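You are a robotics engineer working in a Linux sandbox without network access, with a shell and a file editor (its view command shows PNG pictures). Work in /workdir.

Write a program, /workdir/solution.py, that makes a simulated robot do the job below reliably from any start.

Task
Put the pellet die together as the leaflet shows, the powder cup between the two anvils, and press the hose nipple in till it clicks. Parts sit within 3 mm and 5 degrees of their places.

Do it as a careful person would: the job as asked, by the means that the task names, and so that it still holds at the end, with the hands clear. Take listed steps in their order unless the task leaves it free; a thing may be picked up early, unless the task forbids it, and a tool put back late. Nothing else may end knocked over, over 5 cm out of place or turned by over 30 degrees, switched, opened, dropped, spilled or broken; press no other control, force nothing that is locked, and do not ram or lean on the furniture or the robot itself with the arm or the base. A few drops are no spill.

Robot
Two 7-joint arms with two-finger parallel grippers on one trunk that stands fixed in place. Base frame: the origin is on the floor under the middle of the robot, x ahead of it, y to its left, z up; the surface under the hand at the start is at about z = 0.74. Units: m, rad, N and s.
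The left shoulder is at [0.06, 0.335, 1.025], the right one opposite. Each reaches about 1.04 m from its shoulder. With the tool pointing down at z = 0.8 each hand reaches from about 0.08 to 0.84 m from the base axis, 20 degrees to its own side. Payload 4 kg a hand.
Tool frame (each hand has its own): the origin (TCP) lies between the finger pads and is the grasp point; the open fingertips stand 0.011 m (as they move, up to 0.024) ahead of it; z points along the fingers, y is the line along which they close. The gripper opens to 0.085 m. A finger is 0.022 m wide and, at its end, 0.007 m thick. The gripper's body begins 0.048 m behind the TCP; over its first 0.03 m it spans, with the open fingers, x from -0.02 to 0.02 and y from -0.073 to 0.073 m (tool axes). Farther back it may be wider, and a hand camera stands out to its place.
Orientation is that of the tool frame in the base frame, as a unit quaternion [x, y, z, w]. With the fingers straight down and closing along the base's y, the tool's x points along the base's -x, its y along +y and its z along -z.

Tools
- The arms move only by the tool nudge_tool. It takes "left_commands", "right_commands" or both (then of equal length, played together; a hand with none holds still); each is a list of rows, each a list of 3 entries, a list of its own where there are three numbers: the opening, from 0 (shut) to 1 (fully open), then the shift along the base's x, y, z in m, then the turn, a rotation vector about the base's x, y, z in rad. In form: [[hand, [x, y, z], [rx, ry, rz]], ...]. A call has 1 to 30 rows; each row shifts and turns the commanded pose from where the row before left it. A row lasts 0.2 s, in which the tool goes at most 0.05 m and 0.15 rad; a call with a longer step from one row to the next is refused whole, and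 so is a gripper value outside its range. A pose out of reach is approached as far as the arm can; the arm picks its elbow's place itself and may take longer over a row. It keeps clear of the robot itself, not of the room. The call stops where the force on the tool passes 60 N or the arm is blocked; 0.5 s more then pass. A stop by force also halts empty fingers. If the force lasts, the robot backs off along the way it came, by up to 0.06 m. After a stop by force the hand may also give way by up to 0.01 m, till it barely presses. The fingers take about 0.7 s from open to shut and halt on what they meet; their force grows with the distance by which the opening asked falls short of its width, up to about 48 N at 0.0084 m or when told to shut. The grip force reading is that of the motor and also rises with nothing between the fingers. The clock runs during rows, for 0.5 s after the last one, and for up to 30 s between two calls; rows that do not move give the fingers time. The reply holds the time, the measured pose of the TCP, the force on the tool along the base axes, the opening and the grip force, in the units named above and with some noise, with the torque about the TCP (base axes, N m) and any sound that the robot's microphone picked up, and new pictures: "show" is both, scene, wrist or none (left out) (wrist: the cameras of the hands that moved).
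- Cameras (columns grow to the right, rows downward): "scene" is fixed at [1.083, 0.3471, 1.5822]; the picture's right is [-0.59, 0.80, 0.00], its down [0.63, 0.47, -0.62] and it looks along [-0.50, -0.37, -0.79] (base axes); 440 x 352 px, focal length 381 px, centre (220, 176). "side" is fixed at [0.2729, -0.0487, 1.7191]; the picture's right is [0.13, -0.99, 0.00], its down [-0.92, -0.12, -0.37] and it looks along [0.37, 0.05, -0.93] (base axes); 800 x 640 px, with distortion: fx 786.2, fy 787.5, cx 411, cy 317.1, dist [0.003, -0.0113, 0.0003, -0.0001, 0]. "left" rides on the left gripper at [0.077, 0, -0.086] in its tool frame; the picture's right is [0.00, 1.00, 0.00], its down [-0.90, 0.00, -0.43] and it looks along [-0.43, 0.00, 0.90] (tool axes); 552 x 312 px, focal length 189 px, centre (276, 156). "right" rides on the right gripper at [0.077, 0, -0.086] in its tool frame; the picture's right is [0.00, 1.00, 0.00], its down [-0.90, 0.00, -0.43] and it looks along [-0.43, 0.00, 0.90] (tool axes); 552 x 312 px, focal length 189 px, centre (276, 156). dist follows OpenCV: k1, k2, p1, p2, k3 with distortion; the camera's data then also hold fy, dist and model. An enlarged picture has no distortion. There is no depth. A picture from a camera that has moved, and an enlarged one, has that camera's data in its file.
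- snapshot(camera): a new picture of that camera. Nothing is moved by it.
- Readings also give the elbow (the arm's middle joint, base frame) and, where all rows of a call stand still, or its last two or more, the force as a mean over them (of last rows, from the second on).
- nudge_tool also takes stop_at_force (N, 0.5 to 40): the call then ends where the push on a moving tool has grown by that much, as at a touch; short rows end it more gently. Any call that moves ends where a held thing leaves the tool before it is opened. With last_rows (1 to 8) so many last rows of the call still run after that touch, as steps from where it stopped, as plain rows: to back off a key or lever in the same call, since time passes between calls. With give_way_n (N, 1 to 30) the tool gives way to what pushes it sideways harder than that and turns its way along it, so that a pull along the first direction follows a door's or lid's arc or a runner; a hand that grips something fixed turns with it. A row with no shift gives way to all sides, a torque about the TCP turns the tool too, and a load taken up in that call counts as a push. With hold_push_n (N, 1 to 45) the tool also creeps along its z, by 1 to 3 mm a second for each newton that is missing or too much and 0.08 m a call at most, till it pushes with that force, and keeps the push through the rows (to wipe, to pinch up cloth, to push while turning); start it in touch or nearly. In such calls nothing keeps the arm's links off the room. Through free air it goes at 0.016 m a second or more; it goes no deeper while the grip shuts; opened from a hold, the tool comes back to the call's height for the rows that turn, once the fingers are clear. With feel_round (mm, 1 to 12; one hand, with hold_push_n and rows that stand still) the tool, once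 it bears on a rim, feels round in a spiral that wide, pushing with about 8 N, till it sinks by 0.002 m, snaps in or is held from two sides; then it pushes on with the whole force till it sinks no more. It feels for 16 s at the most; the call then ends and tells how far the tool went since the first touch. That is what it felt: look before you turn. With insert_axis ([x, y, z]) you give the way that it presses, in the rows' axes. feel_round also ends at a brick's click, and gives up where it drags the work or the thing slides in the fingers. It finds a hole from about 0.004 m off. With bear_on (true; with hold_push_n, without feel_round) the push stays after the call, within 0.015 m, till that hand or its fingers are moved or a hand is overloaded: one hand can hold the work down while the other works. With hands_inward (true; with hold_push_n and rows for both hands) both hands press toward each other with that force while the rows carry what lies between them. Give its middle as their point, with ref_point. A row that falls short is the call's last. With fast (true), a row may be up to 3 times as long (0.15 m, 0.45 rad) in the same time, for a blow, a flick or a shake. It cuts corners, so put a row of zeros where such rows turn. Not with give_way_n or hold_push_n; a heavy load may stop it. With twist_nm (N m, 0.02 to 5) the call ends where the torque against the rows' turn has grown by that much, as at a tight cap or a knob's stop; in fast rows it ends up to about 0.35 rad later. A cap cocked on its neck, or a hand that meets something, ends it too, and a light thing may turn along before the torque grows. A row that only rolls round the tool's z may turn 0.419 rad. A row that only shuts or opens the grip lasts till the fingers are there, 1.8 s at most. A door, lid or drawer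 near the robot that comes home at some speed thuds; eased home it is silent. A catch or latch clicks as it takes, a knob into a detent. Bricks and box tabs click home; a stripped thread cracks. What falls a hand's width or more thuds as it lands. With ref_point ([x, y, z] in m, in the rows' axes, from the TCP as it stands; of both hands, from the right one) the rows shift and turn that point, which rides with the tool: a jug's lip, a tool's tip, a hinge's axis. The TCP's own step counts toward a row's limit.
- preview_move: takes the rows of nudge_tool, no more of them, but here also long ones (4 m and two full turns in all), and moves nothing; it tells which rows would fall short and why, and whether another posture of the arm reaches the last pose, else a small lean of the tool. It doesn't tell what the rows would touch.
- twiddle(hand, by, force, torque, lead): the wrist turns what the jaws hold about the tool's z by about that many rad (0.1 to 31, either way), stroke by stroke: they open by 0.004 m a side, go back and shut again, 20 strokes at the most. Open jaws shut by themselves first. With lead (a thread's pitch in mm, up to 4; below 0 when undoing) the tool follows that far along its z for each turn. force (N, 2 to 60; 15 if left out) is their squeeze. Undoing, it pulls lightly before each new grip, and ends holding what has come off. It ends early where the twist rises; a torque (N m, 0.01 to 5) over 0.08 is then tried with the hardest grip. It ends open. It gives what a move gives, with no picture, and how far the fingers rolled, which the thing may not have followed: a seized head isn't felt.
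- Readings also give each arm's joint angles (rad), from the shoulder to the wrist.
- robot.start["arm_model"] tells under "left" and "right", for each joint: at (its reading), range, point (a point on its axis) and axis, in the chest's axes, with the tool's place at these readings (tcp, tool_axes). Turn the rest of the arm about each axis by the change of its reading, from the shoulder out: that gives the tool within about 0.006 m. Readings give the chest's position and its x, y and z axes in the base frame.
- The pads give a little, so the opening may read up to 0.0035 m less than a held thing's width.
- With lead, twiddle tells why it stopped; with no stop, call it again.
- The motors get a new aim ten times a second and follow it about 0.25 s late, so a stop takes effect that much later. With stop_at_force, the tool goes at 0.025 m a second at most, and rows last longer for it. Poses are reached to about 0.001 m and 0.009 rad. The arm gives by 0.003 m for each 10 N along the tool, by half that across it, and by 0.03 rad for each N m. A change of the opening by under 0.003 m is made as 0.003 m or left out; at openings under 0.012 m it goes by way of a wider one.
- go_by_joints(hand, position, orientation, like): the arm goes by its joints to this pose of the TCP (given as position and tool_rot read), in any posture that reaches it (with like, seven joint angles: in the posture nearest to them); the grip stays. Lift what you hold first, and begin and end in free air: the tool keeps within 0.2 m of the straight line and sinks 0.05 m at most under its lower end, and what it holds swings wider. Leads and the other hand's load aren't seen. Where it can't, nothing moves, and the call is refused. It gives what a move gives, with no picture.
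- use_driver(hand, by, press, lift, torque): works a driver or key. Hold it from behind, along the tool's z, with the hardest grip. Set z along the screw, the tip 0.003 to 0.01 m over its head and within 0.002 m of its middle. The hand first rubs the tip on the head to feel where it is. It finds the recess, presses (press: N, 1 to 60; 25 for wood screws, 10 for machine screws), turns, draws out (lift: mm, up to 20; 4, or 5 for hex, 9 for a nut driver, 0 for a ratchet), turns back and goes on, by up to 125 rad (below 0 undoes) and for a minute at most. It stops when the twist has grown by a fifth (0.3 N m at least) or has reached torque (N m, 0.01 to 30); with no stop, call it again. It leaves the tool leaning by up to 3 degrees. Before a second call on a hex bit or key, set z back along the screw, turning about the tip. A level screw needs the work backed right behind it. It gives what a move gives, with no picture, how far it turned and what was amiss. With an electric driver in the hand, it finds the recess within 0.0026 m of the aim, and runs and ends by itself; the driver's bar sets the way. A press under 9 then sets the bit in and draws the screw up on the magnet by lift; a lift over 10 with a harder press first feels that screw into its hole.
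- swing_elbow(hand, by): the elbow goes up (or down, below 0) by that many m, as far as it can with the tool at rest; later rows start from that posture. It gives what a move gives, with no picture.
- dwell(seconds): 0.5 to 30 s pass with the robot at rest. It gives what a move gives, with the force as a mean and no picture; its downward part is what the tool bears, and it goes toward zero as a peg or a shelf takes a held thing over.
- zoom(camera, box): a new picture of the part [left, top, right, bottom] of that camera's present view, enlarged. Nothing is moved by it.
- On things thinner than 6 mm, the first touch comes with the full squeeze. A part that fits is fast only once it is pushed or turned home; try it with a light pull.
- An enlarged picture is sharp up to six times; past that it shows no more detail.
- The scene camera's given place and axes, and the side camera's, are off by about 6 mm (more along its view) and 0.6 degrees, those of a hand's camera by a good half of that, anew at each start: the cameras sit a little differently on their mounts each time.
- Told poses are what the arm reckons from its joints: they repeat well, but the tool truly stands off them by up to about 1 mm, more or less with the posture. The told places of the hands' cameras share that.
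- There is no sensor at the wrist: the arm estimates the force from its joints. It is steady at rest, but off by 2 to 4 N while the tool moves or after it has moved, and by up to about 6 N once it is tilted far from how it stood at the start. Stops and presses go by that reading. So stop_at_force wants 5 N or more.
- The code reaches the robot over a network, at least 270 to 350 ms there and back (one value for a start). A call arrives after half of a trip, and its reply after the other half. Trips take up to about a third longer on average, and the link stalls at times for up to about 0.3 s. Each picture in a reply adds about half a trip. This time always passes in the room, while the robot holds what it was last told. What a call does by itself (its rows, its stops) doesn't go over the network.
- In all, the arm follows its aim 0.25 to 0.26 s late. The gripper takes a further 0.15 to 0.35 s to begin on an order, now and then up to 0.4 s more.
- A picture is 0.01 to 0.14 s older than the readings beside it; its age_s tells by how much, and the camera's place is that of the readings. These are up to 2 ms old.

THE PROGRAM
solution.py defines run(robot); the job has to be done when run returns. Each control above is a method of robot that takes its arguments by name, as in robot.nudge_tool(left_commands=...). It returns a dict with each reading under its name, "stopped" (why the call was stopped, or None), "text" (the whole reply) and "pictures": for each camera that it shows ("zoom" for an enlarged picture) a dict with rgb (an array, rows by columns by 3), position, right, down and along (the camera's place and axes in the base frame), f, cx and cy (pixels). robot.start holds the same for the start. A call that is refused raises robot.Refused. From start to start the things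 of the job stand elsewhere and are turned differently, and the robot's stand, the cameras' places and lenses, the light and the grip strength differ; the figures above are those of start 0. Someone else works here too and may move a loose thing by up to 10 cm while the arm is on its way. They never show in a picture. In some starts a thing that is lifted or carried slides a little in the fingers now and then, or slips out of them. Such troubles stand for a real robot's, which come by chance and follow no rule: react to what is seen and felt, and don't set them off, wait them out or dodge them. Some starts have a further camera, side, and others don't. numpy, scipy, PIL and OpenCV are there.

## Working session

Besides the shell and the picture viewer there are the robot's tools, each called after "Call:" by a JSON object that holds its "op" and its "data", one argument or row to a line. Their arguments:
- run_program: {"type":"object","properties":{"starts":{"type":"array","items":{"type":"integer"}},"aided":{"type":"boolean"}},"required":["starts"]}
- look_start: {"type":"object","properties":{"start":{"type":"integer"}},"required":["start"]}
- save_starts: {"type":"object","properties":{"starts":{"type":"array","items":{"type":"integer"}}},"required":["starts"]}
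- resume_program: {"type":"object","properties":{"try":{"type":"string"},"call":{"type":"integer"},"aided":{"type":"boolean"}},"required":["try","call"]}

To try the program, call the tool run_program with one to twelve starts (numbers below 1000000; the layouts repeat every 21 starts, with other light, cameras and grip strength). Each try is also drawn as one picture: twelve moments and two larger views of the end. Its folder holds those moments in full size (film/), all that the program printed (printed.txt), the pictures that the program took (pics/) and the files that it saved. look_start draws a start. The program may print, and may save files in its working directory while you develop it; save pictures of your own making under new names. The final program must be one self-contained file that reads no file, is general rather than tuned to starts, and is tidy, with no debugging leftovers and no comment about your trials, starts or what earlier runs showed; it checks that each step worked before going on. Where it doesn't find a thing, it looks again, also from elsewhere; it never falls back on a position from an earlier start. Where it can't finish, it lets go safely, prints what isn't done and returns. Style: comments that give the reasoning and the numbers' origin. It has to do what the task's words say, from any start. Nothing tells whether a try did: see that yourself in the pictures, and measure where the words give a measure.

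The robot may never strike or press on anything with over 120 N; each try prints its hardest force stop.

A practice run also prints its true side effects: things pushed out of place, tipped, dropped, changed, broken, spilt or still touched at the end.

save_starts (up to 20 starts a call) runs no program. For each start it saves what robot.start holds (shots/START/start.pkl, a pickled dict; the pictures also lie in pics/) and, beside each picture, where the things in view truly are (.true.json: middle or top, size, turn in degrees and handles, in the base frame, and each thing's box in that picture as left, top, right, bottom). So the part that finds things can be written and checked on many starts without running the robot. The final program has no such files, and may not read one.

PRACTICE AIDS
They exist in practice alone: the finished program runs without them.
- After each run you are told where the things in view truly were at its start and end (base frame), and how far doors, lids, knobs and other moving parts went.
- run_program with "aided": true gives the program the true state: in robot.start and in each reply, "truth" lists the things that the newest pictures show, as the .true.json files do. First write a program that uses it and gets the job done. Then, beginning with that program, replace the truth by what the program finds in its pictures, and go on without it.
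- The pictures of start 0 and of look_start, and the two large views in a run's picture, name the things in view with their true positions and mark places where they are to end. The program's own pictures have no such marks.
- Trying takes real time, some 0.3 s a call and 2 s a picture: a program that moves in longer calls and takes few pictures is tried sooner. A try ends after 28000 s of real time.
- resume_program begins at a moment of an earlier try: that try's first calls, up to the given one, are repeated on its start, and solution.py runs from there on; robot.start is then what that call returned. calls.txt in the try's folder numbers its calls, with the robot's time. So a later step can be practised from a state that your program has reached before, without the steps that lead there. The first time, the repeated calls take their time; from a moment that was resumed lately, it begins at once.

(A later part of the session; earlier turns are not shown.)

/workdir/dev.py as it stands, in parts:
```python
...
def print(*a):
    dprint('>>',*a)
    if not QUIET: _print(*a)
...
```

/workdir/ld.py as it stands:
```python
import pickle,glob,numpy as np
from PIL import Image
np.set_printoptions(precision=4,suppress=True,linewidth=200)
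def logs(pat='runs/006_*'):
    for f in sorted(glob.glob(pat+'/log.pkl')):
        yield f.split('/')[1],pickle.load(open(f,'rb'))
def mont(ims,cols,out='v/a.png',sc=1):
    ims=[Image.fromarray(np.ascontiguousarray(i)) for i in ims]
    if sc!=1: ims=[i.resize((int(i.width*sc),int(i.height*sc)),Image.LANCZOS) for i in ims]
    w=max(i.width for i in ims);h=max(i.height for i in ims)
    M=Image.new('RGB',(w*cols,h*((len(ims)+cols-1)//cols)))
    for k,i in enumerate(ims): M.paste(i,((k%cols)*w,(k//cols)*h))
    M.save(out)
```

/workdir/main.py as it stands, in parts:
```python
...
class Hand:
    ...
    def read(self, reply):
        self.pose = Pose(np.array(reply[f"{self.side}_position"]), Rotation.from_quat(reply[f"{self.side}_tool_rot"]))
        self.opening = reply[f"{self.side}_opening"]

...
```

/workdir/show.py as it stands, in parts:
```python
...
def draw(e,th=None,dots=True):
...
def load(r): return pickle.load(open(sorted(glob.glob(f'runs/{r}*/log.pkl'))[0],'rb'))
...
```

Call:
{"op": "run_program", "data": {
  "starts": [109,110,111,112,113,114,115,116,117,118,119,120],
  "aided": true
}}

```text
start 109: the program ran to its end; ended at 318 s after 211 calls; force stops 0; side effects: none; picture: runs/036_start109/film.png
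truly, at the start (base frame, m): die base middle [0.696, 0.068, 0.758], turned -105.0 degrees; base seal middle [0.709, 0.34, 0.756], turned -99.0 degrees; die sleeve middle [0.665, 0.216, 0.769], turned 144.0 degrees; sealing collar middle [0.686, 0.417, 0.751], turned 104.0 degrees; die anvil middle [0.705, -0.108, 0.753], turned -90.0 degrees; die anvil middle [0.765, -0.185, 0.753], turned -90.0 degrees; garnet powder cup middle [0.679, -0.179, 0.752], turned 103.0 degrees; die plunger middle [0.811, 0.048, 0.765], turned 121.0 degrees; hose nipple middle [0.765, -0.11, 0.77], turned -90.0 degrees; anvil board middle [0.76, -0.15, 0.75], turned -90.0 degrees; sleeve board middle [0.766, 0.364, 0.747], turned -99.0 degrees
truly, at the end (base frame, m): die base middle [0.696, 0.068, 0.758], turned -105.0 degrees; base seal middle [0.696, 0.068, 0.764], turned -128.0 degrees; die sleeve middle [0.696, 0.068, 0.796], turned 132.0 degrees; sealing collar middle [0.696, 0.068, 0.83], turned 76.0 degrees; die anvil middle [0.696, 0.068, 0.783], turned -75.0 degrees; die anvil middle [0.696, 0.068, 0.809], turned -70.0 degrees; garnet powder cup middle [0.696, 0.068, 0.796], turned 127.0 degrees; die plunger middle [0.696, 0.068, 0.841], turned 120.0 degrees; hose nipple middle [0.683, 0.02, 0.773], turned -79.0 degrees; sleeve board middle [0.766, 0.364, 0.747], turned -99.0 degrees; anvil board middle [0.76, -0.15, 0.75], turned -90.0 degrees

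start 110: the program ran to its end; ended at 355 s after 224 calls; force stops 0; side effects: none; picture: runs/036_start110/film.png
truly, at the start (base frame, m): die base middle [0.712, -0.081, 0.758], turned -78.0 degrees; base seal middle [0.659, 0.191, 0.756], turned -92.0 degrees; die sleeve middle [0.774, 0.311, 0.773], turned 141.0 degrees; sealing collar middle [0.588, 0.213, 0.748], turned 164.0 degrees; die anvil middle [0.646, -0.272, 0.753], turned -77.0 degrees; die anvil middle [0.722, -0.333, 0.753], turned -77.0 degrees; garnet powder cup middle [0.642, -0.343, 0.752], turned 19.0 degrees; die plunger middle [0.529, -0.227, 0.765], turned 83.0 degrees; hose nipple middle [0.705, -0.26, 0.77], turned -77.0 degrees; anvil board middle [0.71, -0.3, 0.75], turned -77.0 degrees; sleeve board middle [0.713, 0.221, 0.747], turned -92.0 degrees
truly, at the end (base frame, m): die base middle [0.712, -0.081, 0.758], turned -78.0 degrees; base seal middle [0.712, -0.081, 0.764], turned -120.0 degrees; die sleeve middle [0.712, -0.081, 0.796], turned 110.0 degrees; sealing collar middle [0.712, -0.081, 0.83], turned 139.0 degrees; die anvil middle [0.712, -0.081, 0.783], turned -64.0 degrees; die anvil middle [0.713, -0.081, 0.809], turned -52.0 degrees; garnet powder cup middle [0.713, -0.081, 0.796], turned 39.0 degrees; die plunger middle [0.712, -0.081, 0.841], turned 91.0 degrees; hose nipple middle [0.723, -0.13, 0.773], turned -66.0 degrees; anvil board middle [0.71, -0.3, 0.75], turned -77.0 degrees; sleeve board middle [0.713, 0.221, 0.747], turned -92.0 degrees

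start 111: the program ran to its end; ended at 370 s after 231 calls; force stops 0; side effects: none; picture: runs/036_start111/film.png
truly, at the start (base frame, m): die base middle [0.722, 0.028, 0.758], turned -110.0 degrees; base seal middle [0.644, 0.27, 0.756], turned -95.0 degrees; die sleeve middle [0.576, 0.141, 0.769], turned 165.0 degrees; sealing collar middle [0.808, 0.309, 0.751], turned -139.0 degrees; die anvil middle [0.653, -0.139, 0.753], turned -111.0 degrees; die anvil middle [0.681, -0.233, 0.753], turned -111.0 degrees; garnet powder cup middle [0.619, -0.209, 0.752], turned -111.0 degrees; die plunger middle [0.67, 0.167, 0.765], turned -34.0 degrees; hose nipple middle [0.709, -0.163, 0.77], turned -111.0 degrees; anvil board middle [0.689, -0.198, 0.75], turned -111.0 degrees; sleeve board middle [0.699, 0.297, 0.747], turned -95.0 degrees
truly, at the end (base frame, m): die base middle [0.722, 0.028, 0.758], turned -110.0 degrees; base seal middle [0.723, 0.027, 0.764], turned -129.0 degrees; die sleeve middle [0.723, 0.027, 0.796], turned 156.0 degrees; sealing collar middle [0.724, 0.028, 0.83], turned -161.0 degrees; die anvil middle [0.722, 0.027, 0.783], turned -96.0 degrees; die anvil middle [0.723, 0.027, 0.809], turned -95.0 degrees; garnet powder cup middle [0.723, 0.027, 0.796], turned -96.0 degrees; die plunger middle [0.723, 0.027, 0.841], turned -43.0 degrees; hose nipple middle [0.705, -0.019, 0.773], turned -101.0 degrees; sleeve board middle [0.698, 0.297, 0.747], turned -95.0 degrees; anvil board middle [0.689, -0.198, 0.75], turned -111.0 degrees
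Trying again: the die sleeve is no longer where it was.
  lies [('sleeve', [0.537, 0.21, 0.769], 0)]

start 112: the program ran to its end; ended at 341 s after 224 calls; force stops 0; side effects: none; picture: runs/036_start112/film.png
truly, at the start (base frame, m): die base middle [0.679, 0.026, 0.758], turned -106.0 degrees; base seal middle [0.614, 0.281, 0.756], turned -99.0 degrees; die sleeve middle [0.797, 0.15, 0.769], turned -65.0 degrees; sealing collar middle [0.789, 0.39, 0.745], turned 142.0 degrees; die anvil middle [0.651, -0.171, 0.753], turned 59.0 degrees; die anvil middle [0.715, -0.235, 0.753], turned -90.0 degrees; garnet powder cup middle [0.648, -0.235, 0.752], turned -90.0 degrees; die plunger middle [0.527, -0.193, 0.765], turned -160.0 degrees; hose nipple middle [0.715, -0.16, 0.77], turned -90.0 degrees; sleeve board middle [0.671, 0.304, 0.747], turned -99.0 degrees; anvil board middle [0.71, -0.2, 0.75], turned -90.0 degrees
truly, at the end (base frame, m): die base middle [0.679, 0.026, 0.758], turned -106.0 degrees; base seal middle [0.679, 0.026, 0.764], turned -132.0 degrees; die sleeve middle [0.679, 0.026, 0.796], turned -77.0 degrees; sealing collar middle [0.678, 0.026, 0.83], turned 109.0 degrees; die anvil middle [0.678, 0.026, 0.783], turned 74.0 degrees; die anvil middle [0.679, 0.026, 0.809], turned -68.0 degrees; garnet powder cup middle [0.678, 0.027, 0.796], turned -70.0 degrees; die plunger middle [0.678, 0.026, 0.841], turned -138.0 degrees; hose nipple middle [0.665, -0.022, 0.773], turned -78.0 degrees; sleeve board middle [0.672, 0.306, 0.747], turned -98.0 degrees; anvil board middle [0.71, -0.2, 0.75], turned -90.0 degrees

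start 113: the program ran to its end; ended at 353 s after 237 calls; force stops 0; side effects: none; picture: runs/036_start113/film.png
truly, at the start (base frame, m): die base middle [0.655, -0.011, 0.758], turned -61.0 degrees; base seal middle [0.674, 0.196, 0.756], turned -96.0 degrees; die sleeve middle [0.538, 0.119, 0.769], turned 159.0 degrees; sealing collar middle [0.787, 0.369, 0.745], turned -87.0 degrees; die anvil middle [0.639, -0.191, 0.753], turned -152.0 degrees; die anvil middle [0.7, -0.287, 0.753], turned -95.0 degrees; garnet powder cup middle [0.633, -0.282, 0.752], turned -95.0 degrees; die plunger middle [0.779, -0.025, 0.765], turned -60.0 degrees; hose nipple middle [0.706, -0.212, 0.77], turned -95.0 degrees; anvil board middle [0.698, -0.252, 0.75], turned -95.0 degrees; sleeve board middle [0.729, 0.223, 0.747], turned -96.0 degrees
truly, at the end (base frame, m): die base middle [0.655, -0.011, 0.758], turned -61.0 degrees; base seal middle [0.655, -0.01, 0.764], turned -129.0 degrees; die sleeve middle [0.656, -0.011, 0.796], turned 142.0 degrees; sealing collar middle [0.656, -0.011, 0.83], turned -120.0 degrees; die anvil middle [0.656, -0.011, 0.783], turned -131.0 degrees; die anvil middle [0.656, -0.01, 0.809], turned -70.0 degrees; garnet powder cup middle [0.656, -0.011, 0.796], turned -66.0 degrees; die plunger middle [0.656, -0.011, 0.841], turned -55.0 degrees; hose nipple middle [0.68, -0.054, 0.773], turned -82.0 degrees; anvil board middle [0.698, -0.252, 0.75], turned -95.0 degrees; sleeve board middle [0.729, 0.223, 0.747], turned -96.0 degrees
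Trying again: the die sleeve is no longer where it was.
  lies [('sleeve', [0.565, 0.211, 0.769], 0)]

start 114: the program ran to its end; ended at 424 s after 274 calls; force stops 0; side effects: none; picture: runs/036_start114/film.png
truly, at the start (base frame, m): die base middle [0.685, 0.053, 0.758], turned -93.0 degrees; base seal middle [0.648, 0.254, 0.756], turned -91.0 degrees; die sleeve middle [0.778, 0.234, 0.775], turned -133.0 degrees; sealing collar middle [0.616, 0.43, 0.745], turned 13.0 degrees; die anvil middle [0.644, -0.154, 0.753], turned 92.0 degrees; die anvil middle [0.697, -0.236, 0.753], turned -84.0 degrees; garnet powder cup middle [0.631, -0.243, 0.752], turned -84.0 degrees; die plunger middle [0.784, -0.246, 0.771], turned -100.0 degrees; hose nipple middle [0.689, -0.161, 0.77], turned -84.0 degrees; anvil board middle [0.689, -0.201, 0.75], turned -84.0 degrees; sleeve board middle [0.701, 0.285, 0.747], turned -91.0 degrees
truly, at the end (base frame, m): die base middle [0.685, 0.053, 0.758], turned -93.0 degrees; base seal middle [0.685, 0.053, 0.764], turned -158.0 degrees; die sleeve middle [0.684, 0.053, 0.796], turned -148.0 degrees; sealing collar middle [0.684, 0.053, 0.83], turned -21.0 degrees; die anvil middle [0.685, 0.053, 0.809], turned 101.0 degrees; die anvil middle [0.684, 0.053, 0.783], turned -56.0 degrees; garnet powder cup middle [0.684, 0.053, 0.796], turned -55.0 degrees; die plunger middle [0.684, 0.053, 0.841], turned -75.0 degrees; hose nipple middle [0.682, 0.003, 0.773], turned -71.0 degrees; sleeve board middle [0.7, 0.284, 0.747], turned -91.0 degrees; anvil board middle [0.689, -0.201, 0.75], turned -84.0 degrees
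Trying again: the base seal has slipped out of the fingers.
  lies [('seal', [0.637, 0.243, 0.753], 11)]
Trying again: the die anvil has slipped out of the fingers.
  lies [('anvil', [0.644, -0.155, 0.753], 0), ('anvil', [0.697, -0.236, 0.753], 0)]

start 115: the program ran to its end; ended at 360 s after 227 calls; force stops 0; side effects: none; picture: runs/036_start115/film.png
truly, at the start (base frame, m): die base middle [0.694, 0.143, 0.758], turned -88.0 degrees; base seal middle [0.632, 0.377, 0.756], turned -88.0 degrees; die sleeve middle [0.797, 0.102, 0.769], turned 41.0 degrees; sealing collar middle [0.556, 0.239, 0.745], turned -87.0 degrees; die anvil middle [0.655, -0.058, 0.753], turned -90.0 degrees; die anvil middle [0.715, -0.135, 0.753], turned -90.0 degrees; garnet powder cup middle [0.648, -0.135, 0.752], turned -90.0 degrees; die plunger middle [0.577, -0.255, 0.765], turned 145.0 degrees; hose nipple middle [0.715, -0.06, 0.77], turned -90.0 degrees; anvil board middle [0.71, -0.1, 0.75], turned -90.0 degrees
truly, at the end (base frame, m): die base middle [0.694, 0.143, 0.758], turned -88.0 degrees; base seal middle [0.694, 0.143, 0.764], turned -78.0 degrees; die sleeve middle [0.694, 0.143, 0.796], turned 41.0 degrees; sealing collar middle [0.694, 0.142, 0.83], turned -93.0 degrees; die anvil middle [0.694, 0.143, 0.783], turned -68.0 degrees; die anvil middle [0.694, 0.143, 0.809], turned -72.0 degrees; garnet powder cup middle [0.694, 0.143, 0.796], turned -73.0 degrees; die plunger middle [0.694, 0.142, 0.841], turned 177.0 degrees; hose nipple middle [0.696, 0.093, 0.773], turned -79.0 degrees; sleeve board middle [0.683, 0.411, 0.747], turned -88.0 degrees; anvil board middle [0.71, -0.1, 0.75], turned -90.0 degrees

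start 116: the program ran to its end; ended at 382 s after 255 calls; force stops 0; side effects: none; picture: runs/036_start116/film.png
truly, at the start (base frame, m): die base middle [0.696, -0.016, 0.758], turned -68.0 degrees; base seal middle [0.618, 0.162, 0.756], turned -96.0 degrees; die sleeve middle [0.67, 0.333, 0.769], turned 34.0 degrees; sealing collar middle [0.898, 0.23, 0.745], turned 21.0 degrees; die anvil middle [0.645, -0.257, 0.753], turned -96.0 degrees; die anvil middle [0.697, -0.339, 0.753], turned -96.0 degrees; garnet powder cup middle [0.63, -0.332, 0.752], turned -96.0 degrees; die plunger middle [0.722, -0.169, 0.765], turned 14.0 degrees; hose nipple middle [0.704, -0.265, 0.77], turned -96.0 degrees; anvil board middle [0.695, -0.304, 0.75], turned -96.0 degrees; sleeve board middle [0.673, 0.188, 0.747], turned -96.0 degrees
truly, at the end (base frame, m): die base middle [0.696, -0.016, 0.758], turned -68.0 degrees; base seal middle [0.696, -0.015, 0.764], turned -121.0 degrees; die sleeve middle [0.696, -0.015, 0.796], turned 4.0 degrees; sealing collar middle [0.697, -0.015, 0.83], turned 0.0 degrees; die anvil middle [0.696, -0.016, 0.783], turned -86.0 degrees; die anvil middle [0.696, -0.015, 0.809], turned -64.0 degrees; garnet powder cup middle [0.697, -0.015, 0.796], turned -71.0 degrees; die plunger middle [0.697, -0.015, 0.841], turned 27.0 degrees; hose nipple middle [0.715, -0.062, 0.773], turned -80.0 degrees; anvil board middle [0.695, -0.304, 0.75], turned -96.0 degrees; sleeve board middle [0.673, 0.188, 0.747], turned -96.0 degrees
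Trying again: the die sleeve has slipped out of the fingers.
  lies [('sleeve', [0.692, 0.351, 0.769], 0)]

start 117: the program ran to its end; ended at 386 s after 246 calls; force stops 0; side effects: none; picture: runs/036_start117/film.png
truly, at the start (base frame, m): die base middle [0.686, 0.066, 0.758], turned -98.0 degrees; base seal middle [0.661, 0.314, 0.756], turned -100.0 degrees; die sleeve middle [0.557, 0.181, 0.769], turned 107.0 degrees; sealing collar middle [0.75, 0.372, 0.751], turned 30.0 degrees; die anvil middle [0.647, -0.1, 0.753], turned -70.0 degrees; die anvil middle [0.699, -0.189, 0.753], turned -90.0 degrees; garnet powder cup middle [0.649, -0.183, 0.752], turned 83.0 degrees; die plunger middle [0.892, -0.19, 0.765], turned 107.0 degrees; hose nipple middle [0.699, -0.114, 0.77], turned -90.0 degrees; sleeve board middle [0.718, 0.336, 0.747], turned -100.0 degrees; anvil board middle [0.694, -0.154, 0.75], turned -90.0 degrees
truly, at the end (base frame, m): die base middle [0.686, 0.066, 0.758], turned -98.0 degrees; base seal middle [0.687, 0.066, 0.764], turned -128.0 degrees; die sleeve middle [0.687, 0.066, 0.796], turned 101.0 degrees; sealing collar middle [0.687, 0.065, 0.83], turned 3.0 degrees; die anvil middle [0.686, 0.066, 0.783], turned -65.0 degrees; die anvil middle [0.687, 0.066, 0.809], turned -75.0 degrees; garnet powder cup middle [0.687, 0.066, 0.796], turned 92.0 degrees; die plunger middle [0.686, 0.065, 0.841], turned 130.0 degrees; hose nipple middle [0.679, 0.016, 0.773], turned -79.0 degrees; sleeve board middle [0.718, 0.336, 0.747], turned -100.0 degrees; anvil board middle [0.694, -0.154, 0.75], turned -90.0 degrees
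Trying again: the powder cup is no longer where it was.
  lies [('cup', [0.66, -0.124, 0.752], 0)]

start 118: the program ran to its end; ended at 363 s after 228 calls; force stops 0; side effects: none; picture: runs/036_start118/film.png
truly, at the start (base frame, m): die base middle [0.663, 0.069, 0.758], turned -97.0 degrees; base seal middle [0.642, 0.319, 0.756], turned -86.0 degrees; die sleeve middle [0.784, 0.153, 0.769], turned -110.0 degrees; sealing collar middle [0.684, 0.218, 0.745], turned 48.0 degrees; die anvil middle [0.669, -0.097, 0.753], turned 14.0 degrees; die anvil middle [0.715, -0.185, 0.753], turned -90.0 degrees; garnet powder cup middle [0.648, -0.185, 0.752], turned -90.0 degrees; die plunger middle [0.61, -0.036, 0.765], turned -1.0 degrees; hose nipple middle [0.715, -0.11, 0.77], turned -90.0 degrees; anvil board middle [0.71, -0.15, 0.75], turned -90.0 degrees
truly, at the end (base frame, m): die base middle [0.663, 0.069, 0.758], turned -97.0 degrees; base seal middle [0.664, 0.069, 0.764], turned -127.0 degrees; die sleeve middle [0.663, 0.069, 0.796], turned -125.0 degrees; sealing collar middle [0.663, 0.069, 0.83], turned 35.0 degrees; die anvil middle [0.663, 0.069, 0.783], turned 29.0 degrees; die anvil middle [0.663, 0.069, 0.809], turned -73.0 degrees; garnet powder cup middle [0.663, 0.069, 0.796], turned -76.0 degrees; die plunger middle [0.663, 0.069, 0.841], turned 5.0 degrees; hose nipple middle [0.657, 0.02, 0.773], turned -79.0 degrees; sleeve board middle [0.69, 0.35, 0.747], turned -86.0 degrees; anvil board middle [0.71, -0.15, 0.75], turned -90.0 degrees
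Trying again: the die sleeve is no longer where it was.
  lies [('sleeve', [0.818, 0.229, 0.769], 0)]

start 119: the program ran to its end; ended at 639 s after 372 calls; force stops 0; side effects: none; picture: runs/036_start119/film.png
truly, at the start (base frame, m): die base middle [0.669, -0.036, 0.758], turned -105.0 degrees; base seal middle [0.658, 0.158, 0.756], turned -90.0 degrees; die sleeve middle [0.712, 0.285, 0.772], turned 113.0 degrees; sealing collar middle [0.548, 0.186, 0.745], turned 136.0 degrees; die anvil middle [0.655, -0.258, 0.753], turned -90.0 degrees; die anvil middle [0.715, -0.335, 0.753], turned -90.0 degrees; garnet powder cup middle [0.65, -0.352, 0.752], turned 134.0 degrees; die plunger middle [0.784, -0.159, 0.765], turned -27.0 degrees; hose nipple middle [0.715, -0.26, 0.77], turned -90.0 degrees; sleeve board middle [0.71, 0.19, 0.747], turned -90.0 degrees; anvil board middle [0.71, -0.3, 0.75], turned -90.0 degrees
truly, at the end (base frame, m): die base middle [0.669, -0.036, 0.758], turned -105.0 degrees; base seal middle [0.669, -0.036, 0.764], turned -112.0 degrees; die sleeve middle [0.669, -0.036, 0.796], turned 86.0 degrees; sealing collar middle [0.669, -0.035, 0.83], turned 121.0 degrees; die anvil middle [0.669, -0.036, 0.783], turned -62.0 degrees; die anvil middle [0.669, -0.036, 0.809], turned 41.0 degrees; garnet powder cup middle [0.669, -0.036, 0.796], turned 167.0 degrees; die plunger middle [0.669, -0.035, 0.841], turned -12.0 degrees; hose nipple middle [0.656, -0.085, 0.773], turned -69.0 degrees; anvil board middle [0.71, -0.3, 0.75], turned -90.0 degrees; sleeve board middle [0.71, 0.19, 0.747], turned -90.0 degrees
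Trying again: the die anvil is no longer where it was.
  lies [('anvil', [0.703, -0.297, 0.753], 0), ('anvil', [0.715, -0.335, 0.753], 0)]
Trying again: the die anvil has slipped out of the fingers.
  lies [('anvil', [0.703, -0.297, 0.753], 0), ('anvil', [0.664, -0.184, 0.756], 90)]
Trying again: the powder cup has slipped out of the fingers.
  lies [('cup', [0.645, -0.351, 0.752], 0)]

start 120: the program ran to its end; ended at 345 s after 219 calls; force stops 0; side effects: none; picture: runs/036_start120/film.png
truly, at the start (base frame, m): die base middle [0.707, 0.111, 0.758], turned -128.0 degrees; base seal middle [0.67, 0.299, 0.756], turned -82.0 degrees; die sleeve middle [0.5, 0.261, 0.769], turned 112.0 degrees; sealing collar middle [0.801, 0.391, 0.751], turned 122.0 degrees; die anvil middle [0.655, -0.108, 0.753], turned -90.0 degrees; die anvil middle [0.715, -0.185, 0.753], turned -90.0 degrees; garnet powder cup middle [0.666, -0.178, 0.752], turned -108.0 degrees; die plunger middle [0.687, -0.277, 0.765], turned 172.0 degrees; hose nipple middle [0.715, -0.11, 0.77], turned -90.0 degrees; anvil board middle [0.71, -0.15, 0.75], turned -90.0 degrees
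truly, at the end (base frame, m): die base middle [0.707, 0.111, 0.758], turned -128.0 degrees; base seal middle [0.707, 0.111, 0.764], turned -109.0 degrees; die sleeve middle [0.707, 0.111, 0.796], turned 102.0 degrees; sealing collar middle [0.707, 0.111, 0.83], turned 98.0 degrees; die anvil middle [0.707, 0.111, 0.783], turned -71.0 degrees; die anvil middle [0.707, 0.111, 0.809], turned -73.0 degrees; garnet powder cup middle [0.707, 0.111, 0.796], turned -91.0 degrees; die plunger middle [0.707, 0.111, 0.841], turned -159.0 degrees; hose nipple middle [0.676, 0.071, 0.773], turned -76.0 degrees; sleeve board middle [0.717, 0.337, 0.747], turned -82.0 degrees; anvil board middle [0.71, -0.15, 0.75], turned -90.0 degrees
```

```bash
cd /workdir && grep -h "PEEK" runs/02[5-9]*/log.txt runs/03*/log.txt | grep -oE "\('[a-z]+', \[[^]]*\], (17[0-9]|180)\)" | sed 's/\[.*\]//' | sort | uniq -c; grep PEEK runs/036_start119/log.txt | tail -12 | cut -c1-120; python3 - <<'E'
import pickle
L=pickle.load(open('runs/036_start119/log.pkl','rb'))
for t in L[-1]['truth']: print({k:v for k,v in t.items() if k not in('box',)})
E
```

```text
     20 ('anvil', , 180)
      3 ('plunger', , 179)
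     17 ('plunger', , 180)
      3 ('sleeve', , 179)
     13 ('sleeve', , 180)
  PEEK 322 [('anvil', [0.669, -0.036, 0.783], 0), ('anvil', [0.67, -0.035, 0.836], 180)]
  PEEK 323 [('anvil', [0.669, -0.036, 0.783], 0), ('anvil', [0.669, -0.035, 0.826], 180)]
  PEEK 324 [('anvil', [0.669, -0.036, 0.783], 0), ('anvil', [0.669, -0.036, 0.809], 180)]
  PEEK 327 [('anvil', [0.669, -0.036, 0.783], 0), ('anvil', [0.669, -0.036, 0.809], 180)]
  PEEK 343 [('plunger', [0.67, -0.036, 0.855], 1)]
  PEEK 344 [('plunger', [0.669, -0.036, 0.841], 0)]
  PEEK 345 [('plunger', [0.669, -0.036, 0.841], 0)]
  PEEK 348 [('plunger', [0.669, -0.036, 0.841], 0)]
  PEEK 366 [('collar', [0.67, -0.034, 0.874], 1)]
  PEEK 367 [('collar', [0.669, -0.035, 0.83], 0)]
  PEEK 368 [('collar', [0.669, -0.035, 0.83], 0)]
  PEEK 371 [('collar', [0.669, -0.035, 0.83], 0)]
{'name': 'die base', 'centre': [0.669, -0.036, 0.758], 'size': [0.13, 0.09, 0.036], 'yaw': -105.0, 'tilt': 0, 'foot_top_z': [0.74, 0.776]}
{'name': 'base seal', 'centre': [0.669, -0.036, 0.764], 'size': [0.052, 0.052, 0.005], 'yaw': -112.0, 'tilt': 0, 'foot_top_z': [0.762, 0.767]}
{'name': 'die sleeve', 'centre': [0.669, -0.036, 0.796], 'size': [0.052, 0.052, 0.058], 'yaw': 86.0, 'tilt': 0, 'foot_top_z': [0.767, 0.825]}
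{'name': 'sealing collar', 'centre': [0.669, -0.035, 0.83], 'size': [0.046, 0.046, 0.01], 'yaw': 121.0, 'tilt': 0, 'foot_top_z': [0.825, 0.835]}
{'name': 'die anvil', 'centre': [0.669, -0.036, 0.783], 'size': [0.032, 0.032, 0.014], 'yaw': -62.0, 'tilt': 0, 'foot_top_z': [0.776, 0.79]}
{'name': 'die anvil', 'centre': [0.669, -0.036, 0.809], 'size': [0.032, 0.032, 0.014], 'yaw': 41.0, 'tilt': 180, 'foot_top_z': [0.802, 0.816]}
{'name': 'garnet powder cup', 'centre': [0.669, -0.036, 0.796], 'size': [0.032, 0.032, 0.012], 'yaw': 167.0, 'tilt': 0, 'foot_top_z': [0.79, 0.802]}
{'name': 'die plunger', 'centre': [0.669, -0.035, 0.841], 'size': [0.032, 0.032, 0.05], 'yaw': -12.0, 'tilt': 0, 'foot_top_z': [0.816, 0.866]}
{'name': 'hose nipple', 'centre': [0.656, -0.085, 0.773], 'size': [0.016, 0.016, 0.041], 'yaw': -69.0, 'tilt': 0, 'foot_top_z': [0.752, 0.793]}
{'name': 'sleeve board', 'centre': [0.71, 0.19, 0.747], 'size': [0.15, 0.21, 0.014], 'yaw': -90.0, 'tilt': 0, 'foot_top_z': [0.74, 0.754]}
{'name': 'anvil board', 'centre': [0.71, -0.3, 0.75], 'size': [0.15, 0.21, 0.02], 'yaw': -90.0, 'tilt': 0, 'foot_top_z': [0.74, 0.76]}
{'name': 'leaflet', 'centre': [0.965, -0.093, 0.873], 'size': [0.42, 0.193, 0.265], 'yaw': -84.0, 'tilt': 0, 'foot_top_z': [0.74, 1.005]}
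```

```bash
cd /workdir && cat > t13.py <<'E'
from show import *
ims=[]
def pick(run,kind):
    L=load(run); got={}
    for e in L:
        if e['tag']=='meas' and e['kind']==kind and e['who'] in('aim_at','check_hold') and e['ok']:
            tr=[t for t in e['truth'] if kind in t['name']]
            if not tr: continue
            t=min(tr,key=lambda t:np.linalg.norm(np.array(t['centre'])-e['res'][0]))
            k=0 if t['tilt']<3 else 180 if t['tilt']>177 else None
            if k is not None and e['who']=='aim_at' and k not in got: got[k]=e
    return got
done=set()
for f in ['036_start119']+[d[5:] for d in sorted(glob.glob('runs/02[5-9]*')+glob.glob('runs/03*'))]:
    try: txt=open(f'runs/{f}/log.txt').read()
    except Exception: continue
    for kind in ('die anvil','die plunger','die sleeve'):
        if kind in done or not any(kind.split()[1] in l and 'aim_at' in l and l.rstrip().endswith('tt 180') for l in txt.split('\n')): continue
        g=pick(f,kind)
        if len(g)==2:
            done.add(kind); print(f,kind); ims+=[draw(g[0],dots=False),draw(g[180],dots=False)]
mont(ims,2,'v/a.png',0.9)
E
python3 t13.py
```

```text
036_start119 die anvil
026_start3 die sleeve
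027_start2 die plunger
```

View /workdir/v/a.png

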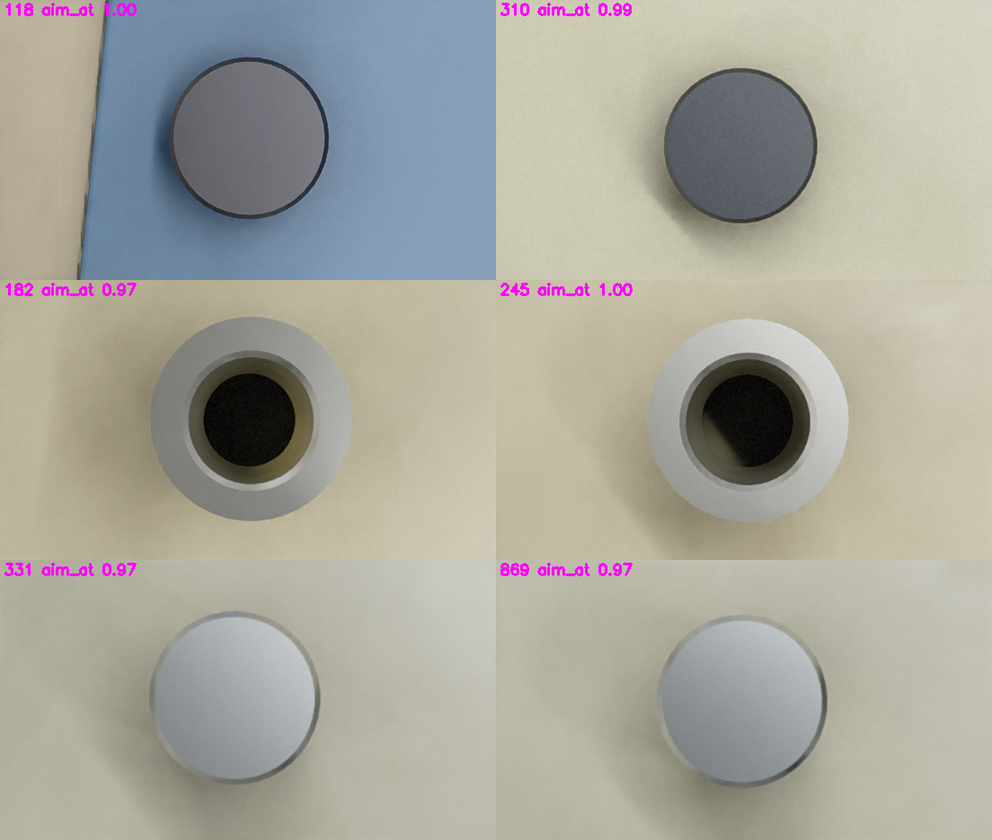

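```bash
cd /workdir && cp main.py main_v8.py && awk 'length>120{print FILENAME":"NR": "$0}' main.py; which black flake8 pyflakes ruff pycodestyle; python3 --version; python3 - <<'E'
import pickle,numpy as np
s=pickle.load(open('shots/0/start.pkl','rb'))
m=s['arm_model']['left']; print(np.round(m['point'],3),m['tcp'],np.round(m['range'],2))
p=np.array(m['point']); print(np.linalg.norm(p[3]-p[1]),np.linalg.norm(p[5]-p[3]),np.linalg.norm(np.array(m['tcp'])-p[5]))
E
```

```text
main.py:51: NIPPLE = Kind("hose nipple", 0.008, 0.041, ((0.008, 0.015), (0.00355, 0), (0.00195, 0)), "brass", 0.0055, Grip(0.016, 0.026, 0.016),
main.py:54: SEAL = Kind("base seal", 0.026, 0.005, ((0.026, 0), (0.0174, 0), (0.0164, 0.001)), "grey", 0.0215, Grip(0.0125, 0.0055, 0.0125, aside=0.01975, give=0.005))
main.py:55: SLEEVE = Kind("die sleeve", 0.026, 0.058, ((0.026, 0), (0.01785, 0), (0.01625, 0.0016)), "grey", 0.022, Grip(0.052, 0.025, 0.012))
main.py:59: COLLAR = Kind("sealing collar", 0.023, 0.01, ((0.023, 0), (0.01735, 0), (0.0163, 0.001)), "red", 0.02, Grip(0.046, 0.0075, 0.005))
main.py:216:     return Rotation.from_matrix(np.array([picture["right"], picture["down"], picture["along"]]).T) * MOUNT.rotation.inv()
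main.py:453:             if abs(thing.top[1] - view.position[1]) < 0.3 and view.sees(thing.top[None])[0] and colour_fits(view, thing)]
main.py:730: STATIONS = [(0.25, FAR), (-0.2, FAR), (0.22, NEAR), (-0.22, NEAR), (0.05, FAR), (0.42, FAR), (-0.38, FAR), (-0.02, NEAR),
main.py:771:         tallest = max([TABLE + BOARD + SLEEVE.height] + [self.seat(step).top[2] for step in self.done if self.centre is not None])
main.py:776:         if not self.hand.move(*way) and not (apart(self.hand.pose.position, goal.position) < 0.01 and self.hand.move(goal)):
main.py:792:         pose = Pose((thing.middle if thing.fallen else thing.top) + 0.15 * UP - rotation.apply(hand.mount.position), rotation)
main.py:817:         return seen if seen and not seen.fallen and self.credible(seen) and -below < seen.top[2] - guess.top[2] < above else None
main.py:822:         pairs = product(*(candidates(view, place.kind, TABLE + PORT.height + place.level) for place in (middle, beside)))
main.py:1070:             floor = self.at_level(self.seat(ON_BOSS if self.done[-1].kind is SLEEVE else self.done[-1]), 0.004, lean=0.01)
Python 3.13.15
[[ 0.06   0.33  -0.128]
 [ 0.06   0.335  0.   ]
 [ 0.177  0.339  0.175]
 [ 0.29   0.33   0.352]
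 [ 0.446  0.2    0.302]
 [ 0.526  0.137  0.276]
 [ 0.526  0.137  0.109]] [0.5257, 0.1365, -0.0334] [[-3.05  3.05]
 [-2.2   2.2 ]
 [-3.05  3.05]
 [ 0.03  2.53]
 [-3.05  3.05]
 [-2.04  2.04]
 [-3.05  3.05]]
0.42078721463466545 0.3144286723567048 0.3095002100160838which: no black in (/usr/local/sbin:/usr/local/bin:/usr/sbin:/usr/bin:/sbin:/bin)
which: no flake8 in (/usr/local/sbin:/usr/local/bin:/usr/sbin:/usr/bin:/sbin:/bin)
which: no pyflakes in (/usr/local/sbin:/usr/local/bin:/usr/sbin:/usr/bin:/sbin:/bin)
which: no ruff in (/usr/local/sbin:/usr/local/bin:/usr/sbin:/usr/bin:/sbin:/bin)
which: no pycodestyle in (/usr/local/sbin:/usr/local/bin:/usr/sbin:/usr/bin:/sbin:/bin)
```

```bash
cd /workdir && python3 - <<'E'
import pickle,numpy as np
for s in (0,21,1,22,2,23,3,24):
    d=pickle.load(open(f'shots/{s}/start.pkl','rb'))
    print(s,d['left_position'],d['right_position'],d['left_tool_rot'],d['chest position'])
P=np.array([[*pickle.load(open(f'shots/{s}/start.pkl','rb'))[k]] for s in range(40) for k in ('left_position','right_position')]).reshape(40,6)
print(P.min(0),P.max(0))
E
grep -h "go_by" runs/03*/log.txt | cut -c1-200 | awk '{print $3,$4,$8,$9,$10}' | sort | uniq -c | sort -rn | head -5
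```

```text
0 [0.5257, 0.1364, 0.9915] [0.4782, -0.2593, 1.06] [0.0, 1.0, 0.0, 0.0] [0.0001, -0.0001, 1.0247]
21 [0.5074, 0.1937, 1.002] [0.5052, -0.2002, 1.0376] [0.0, 1.0, 0.0, 0.001] [-0.0, -0.0, 1.0247]
1 [0.4515, 0.0841, 1.0753] [0.4461, -0.3109, 1.0729] [0.001, 1.0, 0.0, 0.0] [0.0, -0.0, 1.0247]
22 [0.4513, 0.0878, 1.0563] [0.453, -0.3004, 1.0866] [0.0, 1.0, 0.0, 0.0] [-0.0001, 0.0001, 1.0247]
2 [0.5063, 0.1956, 1.0395] [0.4857, -0.244, 1.0065] [0.0, 1.0, 0.001, 0.0] [0.0, 0.0, 1.0249]
23 [0.4184, 0.1905, 1.0885] [0.4046, -0.2182, 1.0901] [0.0, 1.0, -0.001, 0.0] [0.0001, -0.0001, 1.0249]
3 [0.4848, 0.2451, 1.0581] [0.4837, -0.2483, 1.0706] [0.001, 1.0, 0.0, 0.0] [-0.0001, 0.0, 1.0248]
24 [0.4387, 0.1374, 1.0698] [0.4843, -0.2469, 1.0746] [-0.001, 1.0, 0.0, 0.0] [-0.0, -0.0, 1.0247]
[ 0.4184  0.0841  0.9853  0.4035 -0.3797  0.9889] [ 0.546   0.3078  1.0896  0.5423 -0.1163  1.0908]
      3 go_by l 'left'} [0.5956, 0.25,
      2 go_by r 'right'} [0.5958, -0.1997,
      2 go_by r 'right'} [0.5957, -0.2,
      2 go_by r 'right'} [0.5957, -0.1998,
      2 go_by r 'right'} [0.5956, -0.2001,
```

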